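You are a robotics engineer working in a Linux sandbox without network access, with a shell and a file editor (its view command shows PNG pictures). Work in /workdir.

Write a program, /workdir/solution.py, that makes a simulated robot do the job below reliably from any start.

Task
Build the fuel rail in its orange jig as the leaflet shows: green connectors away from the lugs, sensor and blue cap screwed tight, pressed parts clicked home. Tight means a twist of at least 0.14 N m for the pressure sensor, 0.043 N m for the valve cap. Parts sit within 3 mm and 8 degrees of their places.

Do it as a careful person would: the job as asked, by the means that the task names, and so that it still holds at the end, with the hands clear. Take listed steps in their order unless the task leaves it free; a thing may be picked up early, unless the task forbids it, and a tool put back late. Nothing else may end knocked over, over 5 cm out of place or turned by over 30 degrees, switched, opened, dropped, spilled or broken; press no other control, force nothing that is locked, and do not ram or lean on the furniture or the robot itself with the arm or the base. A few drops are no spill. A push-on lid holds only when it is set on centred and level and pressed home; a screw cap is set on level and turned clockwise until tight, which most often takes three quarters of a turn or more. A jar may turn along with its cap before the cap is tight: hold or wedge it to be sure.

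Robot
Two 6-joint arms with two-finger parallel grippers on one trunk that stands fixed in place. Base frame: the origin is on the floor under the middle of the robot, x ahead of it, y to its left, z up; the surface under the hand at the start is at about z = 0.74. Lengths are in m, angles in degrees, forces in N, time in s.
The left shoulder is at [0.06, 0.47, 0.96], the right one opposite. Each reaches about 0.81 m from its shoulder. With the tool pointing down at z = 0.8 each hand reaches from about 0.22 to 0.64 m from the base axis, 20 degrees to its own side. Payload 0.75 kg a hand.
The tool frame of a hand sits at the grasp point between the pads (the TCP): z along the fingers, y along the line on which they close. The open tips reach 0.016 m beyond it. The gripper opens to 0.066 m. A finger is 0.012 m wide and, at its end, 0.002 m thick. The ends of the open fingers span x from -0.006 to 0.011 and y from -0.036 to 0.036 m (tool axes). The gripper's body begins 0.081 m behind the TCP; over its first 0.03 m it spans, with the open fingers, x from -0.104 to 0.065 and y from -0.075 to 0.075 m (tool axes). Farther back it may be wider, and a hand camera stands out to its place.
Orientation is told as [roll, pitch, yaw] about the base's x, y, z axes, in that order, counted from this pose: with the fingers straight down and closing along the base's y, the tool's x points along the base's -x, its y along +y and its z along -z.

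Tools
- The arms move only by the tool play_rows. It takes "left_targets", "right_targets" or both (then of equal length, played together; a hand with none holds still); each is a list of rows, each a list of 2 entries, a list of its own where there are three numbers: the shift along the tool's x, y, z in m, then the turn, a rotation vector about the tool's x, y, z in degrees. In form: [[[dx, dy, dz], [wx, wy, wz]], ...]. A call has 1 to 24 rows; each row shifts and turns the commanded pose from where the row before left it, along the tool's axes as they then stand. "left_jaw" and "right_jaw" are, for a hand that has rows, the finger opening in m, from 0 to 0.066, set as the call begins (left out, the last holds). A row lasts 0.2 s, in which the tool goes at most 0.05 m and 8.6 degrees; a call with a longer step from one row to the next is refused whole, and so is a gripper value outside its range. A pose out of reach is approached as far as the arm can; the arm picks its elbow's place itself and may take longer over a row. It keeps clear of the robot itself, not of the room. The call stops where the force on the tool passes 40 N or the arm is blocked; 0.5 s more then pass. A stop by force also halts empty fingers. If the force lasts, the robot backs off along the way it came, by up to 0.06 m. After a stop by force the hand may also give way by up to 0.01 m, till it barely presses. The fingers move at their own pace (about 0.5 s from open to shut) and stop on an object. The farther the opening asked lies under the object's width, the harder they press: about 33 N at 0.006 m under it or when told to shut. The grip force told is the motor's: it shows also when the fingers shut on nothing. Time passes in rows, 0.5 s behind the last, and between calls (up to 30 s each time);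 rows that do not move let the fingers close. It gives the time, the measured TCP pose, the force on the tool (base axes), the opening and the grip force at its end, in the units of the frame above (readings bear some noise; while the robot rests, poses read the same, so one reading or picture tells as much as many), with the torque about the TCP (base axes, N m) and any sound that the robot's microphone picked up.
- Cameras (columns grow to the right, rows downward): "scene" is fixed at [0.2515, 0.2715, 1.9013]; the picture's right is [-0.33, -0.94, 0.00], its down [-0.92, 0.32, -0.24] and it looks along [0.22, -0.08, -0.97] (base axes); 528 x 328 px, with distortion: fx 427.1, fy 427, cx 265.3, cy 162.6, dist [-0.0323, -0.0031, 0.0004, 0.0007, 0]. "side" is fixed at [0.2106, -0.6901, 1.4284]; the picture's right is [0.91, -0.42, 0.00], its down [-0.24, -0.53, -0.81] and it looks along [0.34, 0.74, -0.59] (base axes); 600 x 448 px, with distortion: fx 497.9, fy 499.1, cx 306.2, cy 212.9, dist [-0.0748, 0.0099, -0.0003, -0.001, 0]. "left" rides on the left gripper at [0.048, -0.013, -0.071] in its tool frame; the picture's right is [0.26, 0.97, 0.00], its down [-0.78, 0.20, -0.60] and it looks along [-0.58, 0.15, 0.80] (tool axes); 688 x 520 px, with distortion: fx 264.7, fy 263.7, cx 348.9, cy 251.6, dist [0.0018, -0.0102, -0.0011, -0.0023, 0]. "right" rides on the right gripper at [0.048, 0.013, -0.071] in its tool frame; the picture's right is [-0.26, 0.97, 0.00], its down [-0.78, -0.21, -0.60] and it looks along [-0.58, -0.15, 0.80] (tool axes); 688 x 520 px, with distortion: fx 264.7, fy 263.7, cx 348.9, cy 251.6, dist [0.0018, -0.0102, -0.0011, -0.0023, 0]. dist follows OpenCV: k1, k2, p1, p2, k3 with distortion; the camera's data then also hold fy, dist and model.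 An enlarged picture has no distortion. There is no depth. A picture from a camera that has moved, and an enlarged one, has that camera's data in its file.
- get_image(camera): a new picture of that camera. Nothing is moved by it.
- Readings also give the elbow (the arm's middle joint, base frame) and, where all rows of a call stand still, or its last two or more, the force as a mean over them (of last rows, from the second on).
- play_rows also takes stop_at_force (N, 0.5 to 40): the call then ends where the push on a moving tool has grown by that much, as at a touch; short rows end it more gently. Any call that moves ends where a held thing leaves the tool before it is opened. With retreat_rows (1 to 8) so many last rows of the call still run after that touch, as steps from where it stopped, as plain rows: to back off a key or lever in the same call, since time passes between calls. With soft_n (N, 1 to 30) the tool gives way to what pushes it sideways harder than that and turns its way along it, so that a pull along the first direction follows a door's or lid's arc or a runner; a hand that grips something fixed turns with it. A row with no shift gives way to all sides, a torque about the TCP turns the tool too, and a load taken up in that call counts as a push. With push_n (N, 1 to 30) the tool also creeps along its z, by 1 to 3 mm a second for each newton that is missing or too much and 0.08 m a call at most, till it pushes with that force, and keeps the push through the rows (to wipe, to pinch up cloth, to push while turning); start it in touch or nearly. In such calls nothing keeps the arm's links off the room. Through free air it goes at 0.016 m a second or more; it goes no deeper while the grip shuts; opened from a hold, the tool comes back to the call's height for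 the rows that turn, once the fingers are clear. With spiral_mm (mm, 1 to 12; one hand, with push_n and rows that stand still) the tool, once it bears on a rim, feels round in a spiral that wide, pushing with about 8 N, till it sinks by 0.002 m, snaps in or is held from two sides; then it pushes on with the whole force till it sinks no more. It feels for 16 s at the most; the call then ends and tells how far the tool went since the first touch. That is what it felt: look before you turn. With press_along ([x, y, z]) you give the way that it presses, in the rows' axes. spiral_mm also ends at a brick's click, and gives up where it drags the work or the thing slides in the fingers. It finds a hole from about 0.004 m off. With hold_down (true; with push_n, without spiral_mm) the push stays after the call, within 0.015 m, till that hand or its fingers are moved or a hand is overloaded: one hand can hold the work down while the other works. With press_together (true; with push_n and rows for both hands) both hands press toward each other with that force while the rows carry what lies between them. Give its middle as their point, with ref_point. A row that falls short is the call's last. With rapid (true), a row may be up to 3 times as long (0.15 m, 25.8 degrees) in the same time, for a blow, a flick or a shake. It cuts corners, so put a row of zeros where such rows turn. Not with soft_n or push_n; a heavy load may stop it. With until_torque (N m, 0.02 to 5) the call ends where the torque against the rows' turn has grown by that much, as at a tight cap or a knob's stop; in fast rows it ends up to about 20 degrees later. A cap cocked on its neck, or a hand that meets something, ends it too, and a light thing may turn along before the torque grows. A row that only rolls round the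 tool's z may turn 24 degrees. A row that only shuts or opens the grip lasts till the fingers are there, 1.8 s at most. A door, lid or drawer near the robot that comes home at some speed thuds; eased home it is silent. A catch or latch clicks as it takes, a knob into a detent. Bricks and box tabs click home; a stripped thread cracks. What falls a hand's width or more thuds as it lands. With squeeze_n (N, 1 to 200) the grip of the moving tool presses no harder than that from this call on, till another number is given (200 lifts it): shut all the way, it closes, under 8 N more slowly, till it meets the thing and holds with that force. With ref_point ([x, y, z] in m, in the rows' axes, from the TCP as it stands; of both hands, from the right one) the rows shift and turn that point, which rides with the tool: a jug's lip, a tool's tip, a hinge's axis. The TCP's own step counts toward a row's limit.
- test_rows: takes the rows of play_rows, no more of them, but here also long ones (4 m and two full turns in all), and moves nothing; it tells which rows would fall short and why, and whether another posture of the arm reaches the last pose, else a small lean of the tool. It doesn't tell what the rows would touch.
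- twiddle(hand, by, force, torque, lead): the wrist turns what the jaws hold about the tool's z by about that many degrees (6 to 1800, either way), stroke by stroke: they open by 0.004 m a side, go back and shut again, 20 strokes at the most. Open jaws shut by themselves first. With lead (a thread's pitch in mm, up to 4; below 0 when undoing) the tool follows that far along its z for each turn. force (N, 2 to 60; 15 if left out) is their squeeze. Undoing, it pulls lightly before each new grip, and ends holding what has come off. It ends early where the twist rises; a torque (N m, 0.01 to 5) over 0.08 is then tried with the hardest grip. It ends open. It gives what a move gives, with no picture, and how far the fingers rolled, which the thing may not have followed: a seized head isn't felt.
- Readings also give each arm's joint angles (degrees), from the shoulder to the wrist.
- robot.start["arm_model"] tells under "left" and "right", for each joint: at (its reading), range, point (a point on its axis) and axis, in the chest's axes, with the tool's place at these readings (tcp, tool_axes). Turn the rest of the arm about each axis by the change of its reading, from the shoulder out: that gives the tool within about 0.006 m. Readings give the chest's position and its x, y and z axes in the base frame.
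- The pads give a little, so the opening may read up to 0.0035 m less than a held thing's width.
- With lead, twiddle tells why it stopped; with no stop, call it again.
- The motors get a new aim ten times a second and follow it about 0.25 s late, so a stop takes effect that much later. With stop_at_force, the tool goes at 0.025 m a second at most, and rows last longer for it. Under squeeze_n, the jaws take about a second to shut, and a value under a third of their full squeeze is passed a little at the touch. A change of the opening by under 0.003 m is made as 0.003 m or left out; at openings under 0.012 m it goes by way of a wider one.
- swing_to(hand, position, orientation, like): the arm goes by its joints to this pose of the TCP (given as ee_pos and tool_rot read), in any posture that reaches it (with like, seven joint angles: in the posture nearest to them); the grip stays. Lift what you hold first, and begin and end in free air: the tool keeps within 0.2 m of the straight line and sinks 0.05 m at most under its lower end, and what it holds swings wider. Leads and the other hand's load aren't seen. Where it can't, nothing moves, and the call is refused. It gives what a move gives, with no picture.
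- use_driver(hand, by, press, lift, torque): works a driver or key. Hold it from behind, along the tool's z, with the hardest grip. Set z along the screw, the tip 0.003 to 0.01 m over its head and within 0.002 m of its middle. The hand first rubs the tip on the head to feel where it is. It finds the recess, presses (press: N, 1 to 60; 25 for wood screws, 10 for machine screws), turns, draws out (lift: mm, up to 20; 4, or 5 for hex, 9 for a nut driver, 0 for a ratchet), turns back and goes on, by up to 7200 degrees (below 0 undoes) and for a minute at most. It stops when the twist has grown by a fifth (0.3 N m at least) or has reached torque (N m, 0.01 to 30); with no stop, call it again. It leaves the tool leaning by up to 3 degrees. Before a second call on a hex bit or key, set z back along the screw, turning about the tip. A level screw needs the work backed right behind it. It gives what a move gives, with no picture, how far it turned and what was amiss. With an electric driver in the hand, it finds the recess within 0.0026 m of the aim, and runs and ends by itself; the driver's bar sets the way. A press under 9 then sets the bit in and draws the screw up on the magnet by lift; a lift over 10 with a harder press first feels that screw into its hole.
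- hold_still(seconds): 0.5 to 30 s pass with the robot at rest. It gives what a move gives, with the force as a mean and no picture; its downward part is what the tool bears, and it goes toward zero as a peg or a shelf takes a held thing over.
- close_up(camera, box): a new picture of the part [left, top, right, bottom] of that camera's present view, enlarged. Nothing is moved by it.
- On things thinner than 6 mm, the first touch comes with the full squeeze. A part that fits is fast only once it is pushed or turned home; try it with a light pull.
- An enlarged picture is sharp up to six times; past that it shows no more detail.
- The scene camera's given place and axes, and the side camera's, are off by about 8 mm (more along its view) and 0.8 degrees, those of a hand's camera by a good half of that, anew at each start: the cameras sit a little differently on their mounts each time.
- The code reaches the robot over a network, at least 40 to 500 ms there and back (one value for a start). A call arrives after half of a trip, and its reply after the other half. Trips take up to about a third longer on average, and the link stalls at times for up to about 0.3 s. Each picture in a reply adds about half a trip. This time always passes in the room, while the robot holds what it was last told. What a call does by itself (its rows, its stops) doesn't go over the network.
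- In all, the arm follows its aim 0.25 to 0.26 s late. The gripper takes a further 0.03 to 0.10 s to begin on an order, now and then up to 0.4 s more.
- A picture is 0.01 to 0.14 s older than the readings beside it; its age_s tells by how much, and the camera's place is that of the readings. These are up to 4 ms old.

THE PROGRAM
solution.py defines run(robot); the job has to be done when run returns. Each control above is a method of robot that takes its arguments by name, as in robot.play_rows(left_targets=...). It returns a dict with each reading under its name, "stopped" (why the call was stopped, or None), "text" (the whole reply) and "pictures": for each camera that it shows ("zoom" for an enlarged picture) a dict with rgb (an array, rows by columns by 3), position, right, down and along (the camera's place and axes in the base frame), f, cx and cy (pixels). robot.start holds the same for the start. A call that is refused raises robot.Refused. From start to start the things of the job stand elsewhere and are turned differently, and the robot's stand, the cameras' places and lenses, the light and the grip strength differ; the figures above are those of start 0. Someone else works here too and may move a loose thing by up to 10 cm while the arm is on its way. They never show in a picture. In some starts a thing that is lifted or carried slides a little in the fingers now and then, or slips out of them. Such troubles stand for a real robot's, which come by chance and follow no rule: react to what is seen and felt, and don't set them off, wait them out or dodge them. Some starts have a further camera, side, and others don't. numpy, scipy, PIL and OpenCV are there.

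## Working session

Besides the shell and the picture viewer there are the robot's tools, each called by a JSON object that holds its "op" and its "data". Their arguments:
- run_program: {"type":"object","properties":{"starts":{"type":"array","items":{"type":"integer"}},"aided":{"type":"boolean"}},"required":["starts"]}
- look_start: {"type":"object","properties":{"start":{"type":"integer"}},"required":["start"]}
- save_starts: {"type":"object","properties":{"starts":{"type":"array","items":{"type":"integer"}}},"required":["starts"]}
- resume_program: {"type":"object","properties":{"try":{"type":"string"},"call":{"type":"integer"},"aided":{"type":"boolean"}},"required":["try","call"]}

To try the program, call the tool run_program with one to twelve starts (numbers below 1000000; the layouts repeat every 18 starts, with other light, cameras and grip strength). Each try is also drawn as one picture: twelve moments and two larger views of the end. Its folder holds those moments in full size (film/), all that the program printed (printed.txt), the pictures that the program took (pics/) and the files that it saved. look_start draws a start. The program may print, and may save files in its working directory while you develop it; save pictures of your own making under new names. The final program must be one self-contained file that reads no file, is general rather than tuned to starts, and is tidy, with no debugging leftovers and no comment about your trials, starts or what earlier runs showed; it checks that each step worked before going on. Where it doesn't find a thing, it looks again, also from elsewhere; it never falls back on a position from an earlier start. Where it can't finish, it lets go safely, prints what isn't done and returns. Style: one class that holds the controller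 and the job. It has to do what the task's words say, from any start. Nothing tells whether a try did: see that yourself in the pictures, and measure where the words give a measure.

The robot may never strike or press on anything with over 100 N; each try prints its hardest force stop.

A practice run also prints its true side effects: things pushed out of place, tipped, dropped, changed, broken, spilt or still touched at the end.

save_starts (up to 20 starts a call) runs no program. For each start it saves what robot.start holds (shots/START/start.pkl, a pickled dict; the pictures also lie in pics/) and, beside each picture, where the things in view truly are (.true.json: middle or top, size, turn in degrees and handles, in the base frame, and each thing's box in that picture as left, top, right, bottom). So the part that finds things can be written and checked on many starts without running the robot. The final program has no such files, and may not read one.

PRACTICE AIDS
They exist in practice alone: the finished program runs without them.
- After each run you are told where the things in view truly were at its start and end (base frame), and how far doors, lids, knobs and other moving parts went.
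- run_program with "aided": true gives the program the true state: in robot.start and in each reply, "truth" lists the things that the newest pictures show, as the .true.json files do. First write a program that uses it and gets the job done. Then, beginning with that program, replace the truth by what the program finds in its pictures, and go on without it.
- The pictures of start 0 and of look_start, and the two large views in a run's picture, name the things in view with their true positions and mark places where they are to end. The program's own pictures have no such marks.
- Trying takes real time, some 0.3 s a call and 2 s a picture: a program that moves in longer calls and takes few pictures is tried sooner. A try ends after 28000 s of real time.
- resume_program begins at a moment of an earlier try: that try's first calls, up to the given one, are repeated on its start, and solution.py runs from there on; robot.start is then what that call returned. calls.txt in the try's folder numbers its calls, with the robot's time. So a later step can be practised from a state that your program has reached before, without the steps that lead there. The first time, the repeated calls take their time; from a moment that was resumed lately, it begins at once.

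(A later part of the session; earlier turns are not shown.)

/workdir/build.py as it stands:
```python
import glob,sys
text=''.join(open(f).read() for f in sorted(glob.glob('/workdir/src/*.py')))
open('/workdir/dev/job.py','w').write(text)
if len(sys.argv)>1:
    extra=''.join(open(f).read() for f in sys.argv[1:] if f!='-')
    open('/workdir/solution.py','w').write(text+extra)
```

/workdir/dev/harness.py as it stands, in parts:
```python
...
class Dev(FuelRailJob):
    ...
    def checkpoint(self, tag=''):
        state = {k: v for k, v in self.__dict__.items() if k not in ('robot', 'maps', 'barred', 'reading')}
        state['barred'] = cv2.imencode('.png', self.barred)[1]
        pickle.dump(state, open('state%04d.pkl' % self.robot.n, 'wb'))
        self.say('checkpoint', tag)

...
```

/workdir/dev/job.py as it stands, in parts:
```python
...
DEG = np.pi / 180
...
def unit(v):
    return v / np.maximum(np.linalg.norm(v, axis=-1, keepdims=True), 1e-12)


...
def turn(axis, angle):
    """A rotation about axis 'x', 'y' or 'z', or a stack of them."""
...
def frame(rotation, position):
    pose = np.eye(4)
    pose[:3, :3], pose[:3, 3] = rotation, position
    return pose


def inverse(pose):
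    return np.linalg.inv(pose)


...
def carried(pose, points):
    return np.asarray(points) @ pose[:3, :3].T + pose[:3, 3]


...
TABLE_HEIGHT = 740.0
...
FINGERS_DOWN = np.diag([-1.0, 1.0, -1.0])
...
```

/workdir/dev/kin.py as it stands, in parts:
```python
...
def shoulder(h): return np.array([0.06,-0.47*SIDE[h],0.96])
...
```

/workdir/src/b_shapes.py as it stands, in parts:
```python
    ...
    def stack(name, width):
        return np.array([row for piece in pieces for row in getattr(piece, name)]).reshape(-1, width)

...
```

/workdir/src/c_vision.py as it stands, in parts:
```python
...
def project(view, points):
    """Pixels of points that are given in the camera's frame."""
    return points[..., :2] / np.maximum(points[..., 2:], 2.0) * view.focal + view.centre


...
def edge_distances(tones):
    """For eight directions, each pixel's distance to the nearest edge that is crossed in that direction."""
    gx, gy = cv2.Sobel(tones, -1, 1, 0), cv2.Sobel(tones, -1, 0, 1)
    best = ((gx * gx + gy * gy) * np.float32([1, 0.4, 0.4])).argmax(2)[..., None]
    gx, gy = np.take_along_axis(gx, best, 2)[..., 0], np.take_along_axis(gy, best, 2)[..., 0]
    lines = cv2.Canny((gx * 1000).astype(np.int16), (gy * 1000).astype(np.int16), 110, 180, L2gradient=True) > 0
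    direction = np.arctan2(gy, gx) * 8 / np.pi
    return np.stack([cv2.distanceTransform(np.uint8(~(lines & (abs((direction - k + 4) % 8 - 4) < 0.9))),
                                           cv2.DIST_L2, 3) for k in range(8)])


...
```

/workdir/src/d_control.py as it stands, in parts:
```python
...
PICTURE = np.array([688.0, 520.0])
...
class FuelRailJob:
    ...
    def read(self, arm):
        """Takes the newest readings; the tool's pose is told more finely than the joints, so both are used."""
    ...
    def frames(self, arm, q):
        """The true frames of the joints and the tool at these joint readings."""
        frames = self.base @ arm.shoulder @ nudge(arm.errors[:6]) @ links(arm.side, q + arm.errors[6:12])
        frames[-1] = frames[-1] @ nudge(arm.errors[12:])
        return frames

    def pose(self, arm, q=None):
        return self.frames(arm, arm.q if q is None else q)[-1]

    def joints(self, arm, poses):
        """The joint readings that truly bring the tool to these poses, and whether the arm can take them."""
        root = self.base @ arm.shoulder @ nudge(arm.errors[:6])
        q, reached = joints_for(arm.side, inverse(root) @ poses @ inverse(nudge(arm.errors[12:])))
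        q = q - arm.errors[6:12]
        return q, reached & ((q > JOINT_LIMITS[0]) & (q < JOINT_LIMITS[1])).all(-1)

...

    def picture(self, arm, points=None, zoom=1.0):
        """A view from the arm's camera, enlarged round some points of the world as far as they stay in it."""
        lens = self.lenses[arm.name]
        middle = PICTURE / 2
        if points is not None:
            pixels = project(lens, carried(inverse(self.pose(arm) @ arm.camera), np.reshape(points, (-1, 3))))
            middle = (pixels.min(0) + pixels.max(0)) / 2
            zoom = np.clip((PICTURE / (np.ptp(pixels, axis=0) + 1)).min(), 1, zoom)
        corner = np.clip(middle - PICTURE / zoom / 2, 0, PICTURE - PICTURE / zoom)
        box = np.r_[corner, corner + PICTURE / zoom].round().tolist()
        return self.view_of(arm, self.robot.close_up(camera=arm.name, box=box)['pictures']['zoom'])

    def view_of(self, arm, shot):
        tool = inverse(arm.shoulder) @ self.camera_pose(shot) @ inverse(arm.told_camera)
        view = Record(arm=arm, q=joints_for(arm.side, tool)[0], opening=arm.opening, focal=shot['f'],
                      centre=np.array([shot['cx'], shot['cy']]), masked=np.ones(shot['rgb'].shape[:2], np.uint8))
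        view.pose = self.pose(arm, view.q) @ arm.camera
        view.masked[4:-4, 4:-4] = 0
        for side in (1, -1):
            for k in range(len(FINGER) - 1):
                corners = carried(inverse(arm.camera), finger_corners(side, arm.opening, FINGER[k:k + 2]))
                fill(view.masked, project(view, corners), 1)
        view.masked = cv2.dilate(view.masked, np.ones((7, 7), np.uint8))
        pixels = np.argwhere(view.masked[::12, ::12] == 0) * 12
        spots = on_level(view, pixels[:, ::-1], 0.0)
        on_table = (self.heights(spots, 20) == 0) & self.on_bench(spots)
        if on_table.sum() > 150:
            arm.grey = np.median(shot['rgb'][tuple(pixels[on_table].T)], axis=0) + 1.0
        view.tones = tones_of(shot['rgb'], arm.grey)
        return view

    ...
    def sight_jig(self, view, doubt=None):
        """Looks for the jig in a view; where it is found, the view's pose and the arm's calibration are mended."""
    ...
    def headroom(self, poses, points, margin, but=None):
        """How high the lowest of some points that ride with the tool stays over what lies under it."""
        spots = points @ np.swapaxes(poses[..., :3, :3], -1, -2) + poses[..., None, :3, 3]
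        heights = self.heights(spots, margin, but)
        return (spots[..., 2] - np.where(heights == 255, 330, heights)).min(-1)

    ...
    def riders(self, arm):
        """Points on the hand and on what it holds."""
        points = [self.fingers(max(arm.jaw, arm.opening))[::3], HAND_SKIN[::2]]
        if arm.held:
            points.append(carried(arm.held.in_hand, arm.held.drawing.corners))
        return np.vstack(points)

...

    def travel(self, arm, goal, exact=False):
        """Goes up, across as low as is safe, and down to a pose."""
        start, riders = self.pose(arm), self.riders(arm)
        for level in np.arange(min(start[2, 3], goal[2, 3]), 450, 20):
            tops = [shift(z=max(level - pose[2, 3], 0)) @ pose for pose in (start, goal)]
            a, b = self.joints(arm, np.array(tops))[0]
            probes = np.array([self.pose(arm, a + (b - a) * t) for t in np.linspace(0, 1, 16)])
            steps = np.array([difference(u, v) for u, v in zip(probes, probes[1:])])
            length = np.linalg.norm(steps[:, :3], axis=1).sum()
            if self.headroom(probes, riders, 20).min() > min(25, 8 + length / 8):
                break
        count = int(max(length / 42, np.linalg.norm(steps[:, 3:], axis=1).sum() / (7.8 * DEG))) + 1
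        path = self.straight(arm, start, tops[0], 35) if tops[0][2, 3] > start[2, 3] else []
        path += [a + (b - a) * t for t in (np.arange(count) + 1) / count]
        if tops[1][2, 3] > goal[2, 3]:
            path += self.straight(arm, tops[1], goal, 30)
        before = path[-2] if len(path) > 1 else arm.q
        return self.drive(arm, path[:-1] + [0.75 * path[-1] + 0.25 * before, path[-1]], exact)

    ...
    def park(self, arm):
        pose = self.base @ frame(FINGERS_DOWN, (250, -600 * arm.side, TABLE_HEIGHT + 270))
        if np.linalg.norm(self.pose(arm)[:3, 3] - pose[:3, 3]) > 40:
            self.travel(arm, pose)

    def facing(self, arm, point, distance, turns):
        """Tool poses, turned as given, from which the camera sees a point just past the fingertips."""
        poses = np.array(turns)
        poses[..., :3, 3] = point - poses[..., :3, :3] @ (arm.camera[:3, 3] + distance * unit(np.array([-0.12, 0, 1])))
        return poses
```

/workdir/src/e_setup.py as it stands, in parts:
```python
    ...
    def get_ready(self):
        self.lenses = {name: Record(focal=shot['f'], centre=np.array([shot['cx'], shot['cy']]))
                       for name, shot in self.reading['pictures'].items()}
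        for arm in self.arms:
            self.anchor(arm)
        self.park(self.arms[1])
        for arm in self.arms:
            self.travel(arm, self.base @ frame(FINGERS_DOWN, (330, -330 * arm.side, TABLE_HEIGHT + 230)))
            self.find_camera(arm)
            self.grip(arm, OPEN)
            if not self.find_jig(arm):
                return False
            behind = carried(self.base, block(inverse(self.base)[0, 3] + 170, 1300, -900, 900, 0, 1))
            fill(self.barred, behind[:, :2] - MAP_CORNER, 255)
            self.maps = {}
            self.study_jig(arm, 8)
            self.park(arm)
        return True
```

View /workdir/tmp/a.png

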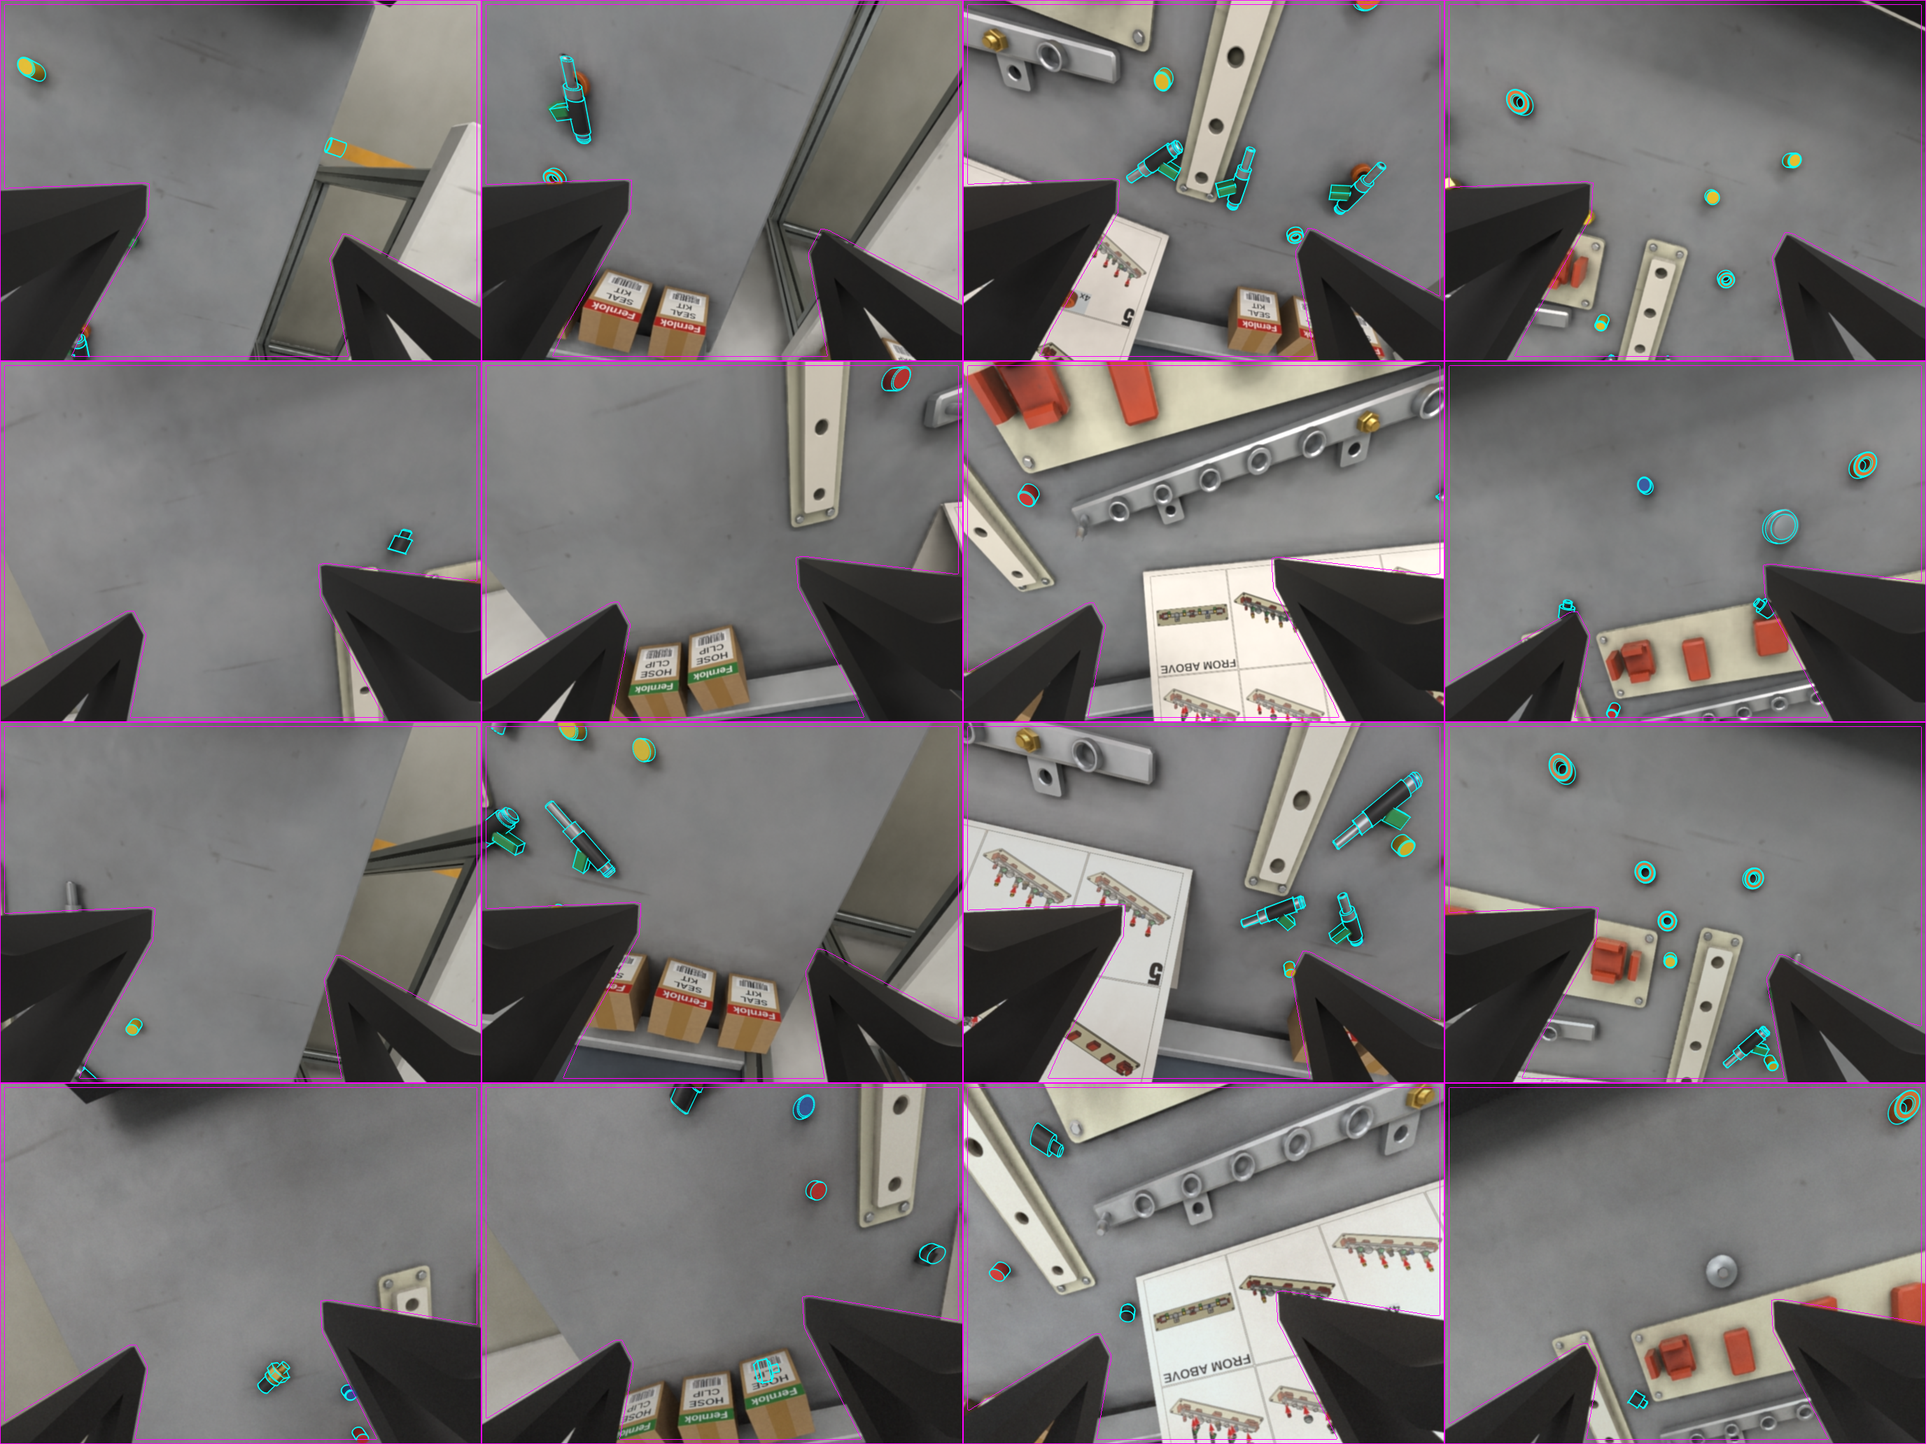

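View /workdir/tmp/b.png

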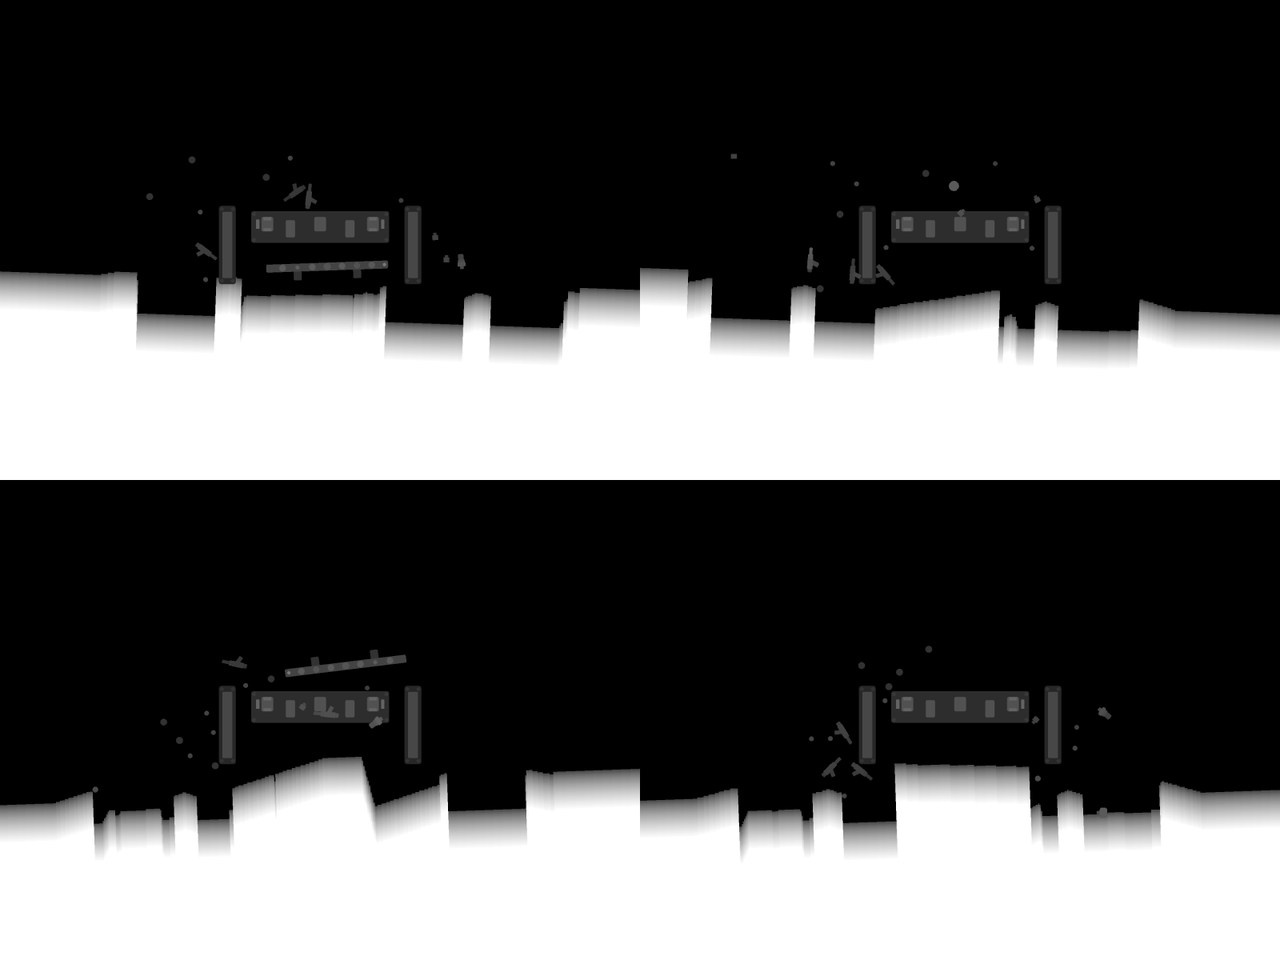

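```bash
cd /workdir && python3 - <<'EOF'
s=open('src/d_control.py').read()
old=s[s.index("    def picture(self"):s.index("    def view_of")]
new='''    def picture(self, arm, points=None, zoom=1.0, middle=PICTURE / 2):
        """A view from the arm's camera, enlarged round a pixel, or round points of the world as far as they fit."""
        if points is not None:
            in_camera = carried(inverse(self.pose(arm) @ arm.camera), np.reshape(points, (-1, 3)))
            pixels = project(self.lenses[arm.name], in_camera)
            middle = (pixels.min(0) + pixels.max(0)) / 2
            zoom = np.clip((PICTURE / (np.ptp(pixels, axis=0) + 1)).min(), 1, zoom)
        corner = np.clip(middle - PICTURE / zoom / 2, 0, PICTURE - PICTURE / zoom)
        box = np.r_[corner, corner + PICTURE / zoom].round().tolist()
        return self.view_of(arm, self.robot.close_up(camera=arm.name, box=box)['pictures']['zoom'])

'''
s=s.replace(old,new)
open('src/d_control.py','w').write(s)
s=open('src/f_find.py').read()
s+='''
    def scan(self, around=None, reach=2000.0):
        """Views that show the bench, or the part of it round a point, twice over."""
        grid = np.meshgrid(np.arange(240, 790, 20), np.arange(-670, 680, 20), TABLE_HEIGHT)
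        cells = carried(self.base, np.stack(grid, -1).reshape(-1, 3))
        wanted = 2.0 * (np.linalg.norm(cells - (0 if around is None else around), axis=1) < reach)
        nearest = np.argmin([np.linalg.norm(cells - self.shoulder(arm), axis=1) for arm in self.arms], axis=0)
        views = []
        for k, arm in enumerate(self.arms):
            for _ in range(8):
                own = np.flatnonzero((nearest == k) & (wanted > 0))
                if (wanted[own] ** 2).sum() < min(60, reach / 5) or arm.held:
                    break
                lean, heading, yaw = self.rng.uniform((0, -np.pi, -np.pi), (35 * DEG, np.pi, np.pi), (500, 3)).T
                turns = turn('z', heading) @ turn('x', lean) @ turn('z', yaw) @ frame(FINGERS_DOWN, 0)
                poses = self.facing(arm, cells[self.rng.choice(own, 500)], 340, turns, -0.25)
                q, usable = self.joints(arm, poses)
                usable &= (self.headroom(poses, self.riders(arm), 30) > 30) & (abs(q[:, 3]) < 90 * DEG)
                cameras = poses[usable] @ arm.camera
                sight = cells - cameras[:, None, :3, 3]
                pixels = project(self.lenses[arm.name], sight @ cameras[:, :3, :3])
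                shown = (abs(pixels - (344, 128)) < (325, 112)).all(-1) & (unit(sight)[..., 2] < -0.72)
                gains = shown @ (wanted ** 2 * np.where(nearest == k, 1, 0.5)) / (4 + abs(q[usable] - arm.q).max(1))
                self.travel(arm, poses[usable][gains.argmax()])
                wanted = np.maximum(wanted - shown[gains.argmax()], 0)
                views += [self.picture(arm, zoom=1.8, middle=(x, 0)) for x in (0, PICTURE[0])]
        return views
'''
open('src/f_find.py','w').write(s)
s=open('src/d_control.py').read()
s=s.replace('''    def facing(self, arm, point, distance, turns):''','''    def facing(self, arm, point, distance, turns, aside=-0.12):''')
s=s.replace("unit(np.array([-0.12, 0, 1]))","unit(np.array([aside, 0, 1]))")
s=s.replace('''    def joints(self, arm, poses):''','''    def shoulder(self, arm):
        return self.frames(arm, arm.q)[0, :3, 3]

    def joints(self, arm, poses):''')
s=s.replace('''        """Goes up, across as low as is safe, and down to a pose."""
''','''        """Goes up, across as low as is safe, and down to a pose; the other arm makes room first."""
        if alone:
            self.park(self.other(arm))
''').replace("def travel(self, arm, goal, exact=False):","def travel(self, arm, goal, exact=False, alone=True):")
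s=s.replace('''            self.travel(arm, pose)

    def facing''','''            self.travel(arm, pose, alone=False)

    def other(self, arm):
        return self.arms[arm is self.arms[0]]

    def facing''')
open('src/d_control.py','w').write(s)
s=open('src/e_setup.py').read()
s=s.replace("        self.park(self.arms[1])\n","").replace("            self.park(arm)\n","")
open('src/e_setup.py','w').write(s)
s=open('src/c_vision.py').read()
s=s.replace('''    return np.stack([cv2.distanceTransform(np.uint8(~(lines & (abs((direction - k + 4) % 8 - 4) < 0.9))),
                                           cv2.DIST_L2, 3) for k in range(8)])''','''    return np.float16([np.minimum(cv2.distanceTransform(np.uint8(~(lines & (abs((direction - k + 4) % 8 - 4) < 0.9))),
                                                        cv2.DIST_L2, 3), 99) for k in range(8)])''')
open('src/c_vision.py','w').write(s)
EOF
cat > dev/exp3.py <<'EOF'


def trial(robot):
    job = Dev(robot)
    job.get_ready()
    job.checkpoint()
    views = job.scan()
    for view in views:
        job.sight_jig(view)
        view.distances = None
    pickle.dump(([Record(**{**view.__dict__, 'arm': view.arm.name, 'tones': view.tones.astype(np.float16)}) for view in views], job.base), open('survey.pkl', 'wb'))
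    job.checkpoint()
    print(len(views))
EOF
python3 build.py dev/harness.py dev/exp3.py
```

```text
(no output)
```

{"op": "run_program", "data": {"starts": [0,1,2,7,9,13]}}

```text
start 0: the program ran to its end; ended at 218 s after 111 calls; force stops 0; side effects: none; picture: runs/013_start0/film.png
truly, at the start (base frame, m): fuel rail middle [0.651, 0.078, 0.769], turned -92.0 degrees; cushion ring middle [0.419, 0.633, 0.745], turned -69.0 degrees; nozzle cap middle [0.299, 0.193, 0.749], turned 174.0 degrees; cushion ring middle [0.304, 0.501, 0.745], turned -59.0 degrees; nozzle cap middle [0.716, 0.389, 0.749], turned -104.0 degrees; cushion ring middle [0.407, 0.381, 0.745], turned 162.0 degrees; nozzle cap middle [0.467, 0.475, 0.749], turned -146.0 degrees; cushion ring middle [0.358, 0.268, 0.745], turned 109.0 degrees; nozzle cap middle [0.678, 0.458, 0.749], turned 116.0 degrees; fuel injector middle [0.4, 0.186, 0.748], turned 147.0 degrees; fuel injector middle [0.495, 0.054, 0.756], turned 116.0 degrees; fuel injector middle [0.597, 0.461, 0.748], turned 35.0 degrees; fuel injector middle [0.419, 0.126, 0.748], turned -84.0 degrees; pressure sensor middle [0.621, -0.342, 0.752], turned -95.0 degrees; pulse damper middle [0.577, 0.14, 0.756], turned -104.0 degrees; mounting bush middle [0.612, -0.294, 0.749], turned -178.0 degrees
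truly, at the end (base frame, m): fuel rail middle [0.651, 0.078, 0.769], turned -92.0 degrees; cushion ring middle [0.419, 0.633, 0.745], turned -69.0 degrees; nozzle cap middle [0.299, 0.193, 0.749], turned 174.0 degrees; cushion ring middle [0.304, 0.501, 0.745], turned -59.0 degrees; nozzle cap middle [0.716, 0.389, 0.749], turned -104.0 degrees; cushion ring middle [0.407, 0.381, 0.745], turned 162.0 degrees; nozzle cap middle [0.467, 0.475, 0.749], turned -146.0 degrees; cushion ring middle [0.358, 0.268, 0.745], turned 109.0 degrees; nozzle cap middle [0.678, 0.458, 0.749], turned 116.0 degrees; fuel injector middle [0.4, 0.186, 0.748], turned 147.0 degrees; fuel injector middle [0.495, 0.054, 0.756], turned 116.0 degrees; fuel injector middle [0.597, 0.461, 0.748], turned 35.0 degrees; fuel injector middle [0.419, 0.126, 0.748], turned -84.0 degrees; pressure sensor middle [0.621, -0.342, 0.752], turned -95.0 degrees; pulse damper middle [0.577, 0.14, 0.756], turned -104.0 degrees; mounting bush middle [0.612, -0.294, 0.749], turned -178.0 degrees
32

start 1: the program ran to its end; ended at 196 s after 107 calls; force stops 0; side effects: none; picture: runs/013_start1/film.png
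truly, at the start (base frame, m): fuel rail middle [0.61, -0.098, 0.769], turned -85.0 degrees; cushion ring middle [0.706, 0.337, 0.745], turned 21.0 degrees; nozzle cap middle [0.316, 0.298, 0.749], turned 48.0 degrees; cushion ring middle [0.346, 0.007, 0.745], turned -109.0 degrees; nozzle cap middle [0.442, 0.09, 0.749], turned 139.0 degrees; cushion ring middle [0.473, 0.275, 0.745], turned -174.0 degrees; nozzle cap middle [0.379, 0.223, 0.749], turned -84.0 degrees; cushion ring middle [0.601, 0.365, 0.745], turned -126.0 degrees; nozzle cap middle [0.578, 0.132, 0.749], turned 121.0 degrees; fuel injector middle [0.669, 0.14, 0.748], turned 49.0 degrees; fuel injector middle [0.651, 0.227, 0.751], turned 93.0 degrees; fuel injector middle [0.463, 0.396, 0.748], turned 53.0 degrees; fuel injector middle [0.615, 0.357, 0.756], turned -25.0 degrees; pressure sensor middle [0.456, -0.051, 0.755], turned 135.0 degrees; pulse damper middle [0.386, -0.077, 0.756], turned 119.0 degrees; mounting bush middle [0.468, -0.105, 0.757], turned -45.0 degrees
truly, at the end (base frame, m): fuel rail middle [0.61, -0.098, 0.769], turned -85.0 degrees; cushion ring middle [0.706, 0.337, 0.745], turned 21.0 degrees; nozzle cap middle [0.316, 0.298, 0.749], turned 48.0 degrees; cushion ring middle [0.346, 0.007, 0.745], turned -109.0 degrees; nozzle cap middle [0.442, 0.09, 0.749], turned 139.0 degrees; cushion ring middle [0.473, 0.275, 0.745], turned -174.0 degrees; nozzle cap middle [0.379, 0.223, 0.749], turned -84.0 degrees; cushion ring middle [0.601, 0.365, 0.745], turned -126.0 degrees; nozzle cap middle [0.578, 0.132, 0.749], turned 121.0 degrees; fuel injector middle [0.669, 0.14, 0.748], turned 49.0 degrees; fuel injector middle [0.651, 0.227, 0.751], turned 93.0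 degrees; fuel injector middle [0.463, 0.396, 0.748], turned 53.0 degrees; fuel injector middle [0.615, 0.357, 0.756], turned -25.0 degrees; pressure sensor middle [0.456, -0.051, 0.755], turned 135.0 degrees; pulse damper middle [0.386, -0.077, 0.756], turned 119.0 degrees; mounting bush middle [0.468, -0.105, 0.757], turned -45.0 degrees
32

start 2: the program ran to its end; ended at 191 s after 108 calls; force stops 0; side effects: none; picture: runs/013_start2/film.png
truly, at the start (base frame, m): fuel rail middle [0.322, -0.128, 0.769], turned 83.0 degrees; cushion ring middle [0.51, 0.439, 0.745], turned 75.0 degrees; nozzle cap middle [0.483, 0.305, 0.749], turned 152.0 degrees; cushion ring middle [0.376, 0.104, 0.745], turned 160.0 degrees; nozzle cap middle [0.544, 0.284, 0.749], turned 179.0 degrees; cushion ring middle [0.568, 0.39, 0.745], turned 162.0 degrees; nozzle cap middle [0.396, 0.183, 0.749], turned 133.0 degrees; cushion ring middle [0.647, 0.279, 0.745], turned -80.0 degrees; nozzle cap middle [0.616, 0.357, 0.749], turned 0.0 degrees; fuel injector middle [0.477, -0.069, 0.756], turned -174.0 degrees; fuel injector middle [0.46, 0.432, 0.748], turned -29.0 degrees; fuel injector middle [0.32, 0.215, 0.748], turned -167.0 degrees; fuel injector middle [0.521, 0.069, 0.754], turned -6.0 degrees; pressure sensor middle [0.512, -0.226, 0.76], turned 141.0 degrees; pulse damper middle [0.707, -0.382, 0.756], turned 86.0 degrees; mounting bush middle [0.462, 0.002, 0.757], turned -146.0 degrees
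truly, at the end (base frame, m): fuel rail middle [0.322, -0.128, 0.769], turned 83.0 degrees; cushion ring middle [0.51, 0.439, 0.745], turned 75.0 degrees; nozzle cap middle [0.483, 0.305, 0.749], turned 152.0 degrees; cushion ring middle [0.376, 0.104, 0.745], turned 160.0 degrees; nozzle cap middle [0.544, 0.284, 0.749], turned 179.0 degrees; cushion ring middle [0.568, 0.39, 0.745], turned 162.0 degrees; nozzle cap middle [0.396, 0.183, 0.749], turned 133.0 degrees; cushion ring middle [0.647, 0.279, 0.745], turned -80.0 degrees; nozzle cap middle [0.616, 0.357, 0.749], turned 0.0 degrees; fuel injector middle [0.477, -0.069, 0.756], turned -174.0 degrees; fuel injector middle [0.46, 0.432, 0.748], turned -29.0 degrees; fuel injector middle [0.32, 0.215, 0.748], turned -167.0 degrees; fuel injector middle [0.521, 0.069, 0.754], turned -6.0 degrees; pressure sensor middle [0.512, -0.226, 0.76], turned 141.0 degrees; pulse damper middle [0.707, -0.382, 0.756], turned 86.0 degrees; mounting bush middle [0.462, 0.002, 0.757], turned -146.0 degrees
32

start 7: the program ran to its end; ended at 221 s after 108 calls; force stops 0; side effects: none; picture: runs/013_start7/film.png
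truly, at the start (base frame, m): fuel rail middle [0.578, -0.081, 0.769], turned -88.0 degrees; cushion ring middle [0.283, 0.048, 0.745], turned -125.0 degrees; nozzle cap middle [0.562, 0.355, 0.749], turned 1.0 degrees; cushion ring middle [0.355, 0.14, 0.745], turned -27.0 degrees; nozzle cap middle [0.563, 0.415, 0.749], turned -169.0 degrees; cushion ring middle [0.4, 0.173, 0.745], turned 180.0 degrees; nozzle cap middle [0.741, 0.311, 0.749], turned 37.0 degrees; cushion ring middle [0.334, 0.258, 0.745], turned 73.0 degrees; nozzle cap middle [0.444, 0.185, 0.749], turned -90.0 degrees; fuel injector middle [0.443, 0.333, 0.748], turned -84.0 degrees; fuel injector middle [0.55, 0.32, 0.748], turned 59.0 degrees; fuel injector middle [0.672, 0.263, 0.748], turned 42.0 degrees; fuel injector middle [0.657, 0.347, 0.748], turned -45.0 degrees; pressure sensor middle [0.481, -0.501, 0.752], turned 38.0 degrees; pulse damper middle [0.376, -0.143, 0.756], turned 40.0 degrees; mounting bush middle [0.689, -0.294, 0.749], turned 151.0 degrees
truly, at the end (base frame, m): fuel rail middle [0.578, -0.081, 0.769], turned -88.0 degrees; cushion ring middle [0.283, 0.048, 0.745], turned -125.0 degrees; nozzle cap middle [0.562, 0.355, 0.749], turned 1.0 degrees; cushion ring middle [0.355, 0.14, 0.745], turned -27.0 degrees; nozzle cap middle [0.563, 0.415, 0.749], turned -169.0 degrees; cushion ring middle [0.4, 0.173, 0.745], turned 180.0 degrees; nozzle cap middle [0.741, 0.311, 0.749], turned 37.0 degrees; cushion ring middle [0.334, 0.258, 0.745], turned 73.0 degrees; nozzle cap middle [0.444, 0.185, 0.749], turned -90.0 degrees; fuel injector middle [0.443, 0.333, 0.748], turned -84.0 degrees; fuel injector middle [0.55, 0.32, 0.748], turned 59.0 degrees; fuel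 injector middle [0.672, 0.263, 0.748], turned 42.0 degrees; fuel injector middle [0.657, 0.347, 0.748], turned -45.0 degrees; pressure sensor middle [0.481, -0.501, 0.752], turned 38.0 degrees; pulse damper middle [0.376, -0.143, 0.756], turned 40.0 degrees; mounting bush middle [0.689, -0.294, 0.749], turned 151.0 degrees
32

start 9: the program ran to its end; ended at 183 s after 110 calls; force stops 0; side effects: none; picture: runs/013_start9/film.png
truly, at the start (base frame, m): fuel rail middle [0.628, 0.07, 0.769], turned -100.0 degrees; cushion ring middle [0.374, 0.533, 0.745], turned -67.0 degrees; nozzle cap middle [0.329, 0.337, 0.749], turned -116.0 degrees; cushion ring middle [0.758, 0.55, 0.745], turned -1.0 degrees; nozzle cap middle [0.305, 0.3, 0.749], turned 164.0 degrees; cushion ring middle [0.68, 0.597, 0.745], turned -180.0 degrees; nozzle cap middle [0.326, 0.412, 0.749], turned 170.0 degrees; cushion ring middle [0.34, 0.16, 0.745], turned 161.0 degrees; nozzle cap middle [0.413, 0.34, 0.749], turned 99.0 degrees; fuel injector middle [0.683, 0.338, 0.748], turned -60.0 degrees; fuel injector middle [0.488, 0.155, 0.756], turned 73.0 degrees; fuel injector middle [0.713, 0.477, 0.748], turned -40.0 degrees; fuel injector middle [0.296, 0.46, 0.748], turned 165.0 degrees; pressure sensor middle [0.522, -0.029, 0.76], turned 95.0 degrees; pulse damper middle [0.603, -0.147, 0.756], turned -161.0 degrees; mounting bush middle [0.708, -0.196, 0.749], turned 57.0 degrees
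truly, at the end (base frame, m): fuel rail middle [0.628, 0.07, 0.769], turned -100.0 degrees; cushion ring middle [0.374, 0.533, 0.745], turned -67.0 degrees; nozzle cap middle [0.329, 0.337, 0.749], turned -116.0 degrees; cushion ring middle [0.758, 0.55, 0.745], turned -1.0 degrees; nozzle cap middle [0.305, 0.3, 0.749], turned 164.0 degrees; cushion ring middle [0.68, 0.597, 0.745], turned -180.0 degrees; nozzle cap middle [0.326, 0.412, 0.749], turned 170.0 degrees; cushion ring middle [0.34, 0.16, 0.745], turned 161.0 degrees; nozzle cap middle [0.413, 0.34, 0.749], turned 99.0 degrees; fuel injector middle [0.683, 0.338, 0.748], turned -60.0 degrees; fuel injector middle [0.488, 0.155, 0.756], turned 73.0 degrees; fuel injector middle [0.713, 0.477, 0.748], turned -40.0 degrees; fuel injector middle [0.296, 0.46, 0.748], turned 165.0 degrees; pressure sensor middle [0.522, -0.029, 0.76], turned 95.0 degrees; pulse damper middle [0.603, -0.147, 0.756], turned -161.0 degrees; mounting bush middle [0.708, -0.196, 0.749], turned 57.0 degrees
30

start 13: the program ran to its end; ended at 160 s after 105 calls; force stops 0; side effects: none; picture: runs/013_start13/film.png
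truly, at the start (base frame, m): fuel rail middle [0.581, -0.111, 0.769], turned 80.0 degrees; cushion ring middle [0.556, 0.354, 0.745], turned 108.0 degrees; nozzle cap middle [0.329, 0.05, 0.749], turned 34.0 degrees; cushion ring middle [0.462, 0.193, 0.745], turned -94.0 degrees; nozzle cap middle [0.603, 0.271, 0.749], turned 86.0 degrees; cushion ring middle [0.356, 0.194, 0.745], turned -29.0 degrees; nozzle cap middle [0.53, 0.18, 0.749], turned 140.0 degrees; cushion ring middle [0.479, 0.256, 0.745], turned 130.0 degrees; nozzle cap middle [0.635, 0.183, 0.749], turned -46.0 degrees; fuel injector middle [0.39, -0.031, 0.75], turned -154.0 degrees; fuel injector middle [0.464, 0.196, 0.758], turned 94.0 degrees; fuel injector middle [0.31, 0.233, 0.748], turned 33.0 degrees; fuel injector middle [0.383, 0.334, 0.748], turned 115.0 degrees; pressure sensor middle [0.559, -0.556, 0.752], turned 66.0 degrees; pulse damper middle [0.494, -0.591, 0.756], turned 129.0 degrees; mounting bush middle [0.451, -0.479, 0.749], turned 2.0 degrees
truly, at the end (base frame, m): fuel rail middle [0.581, -0.111, 0.769], turned 80.0 degrees; cushion ring middle [0.556, 0.354, 0.745], turned 108.0 degrees; nozzle cap middle [0.329, 0.05, 0.749], turned 34.0 degrees; cushion ring middle [0.462, 0.193, 0.745], turned -94.0 degrees; nozzle cap middle [0.603, 0.271, 0.749], turned 86.0 degrees; cushion ring middle [0.356, 0.194, 0.745], turned -29.0 degrees; nozzle cap middle [0.53, 0.18, 0.749], turned 140.0 degrees; cushion ring middle [0.479, 0.256, 0.745], turned 130.0 degrees; nozzle cap middle [0.635, 0.183, 0.749], turned -46.0 degrees; fuel injector middle [0.39, -0.031, 0.75], turned -154.0 degrees; fuel injector middle [0.464, 0.196, 0.758], turned 94.0 degrees; fuel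 injector middle [0.31, 0.233, 0.748], turned 33.0 degrees; fuel injector middle [0.383, 0.334, 0.748], turned 115.0 degrees; pressure sensor middle [0.559, -0.556, 0.752], turned 66.0 degrees; pulse damper middle [0.494, -0.591, 0.756], turned 129.0 degrees; mounting bush middle [0.451, -0.479, 0.749], turned 2.0 degrees
32
```

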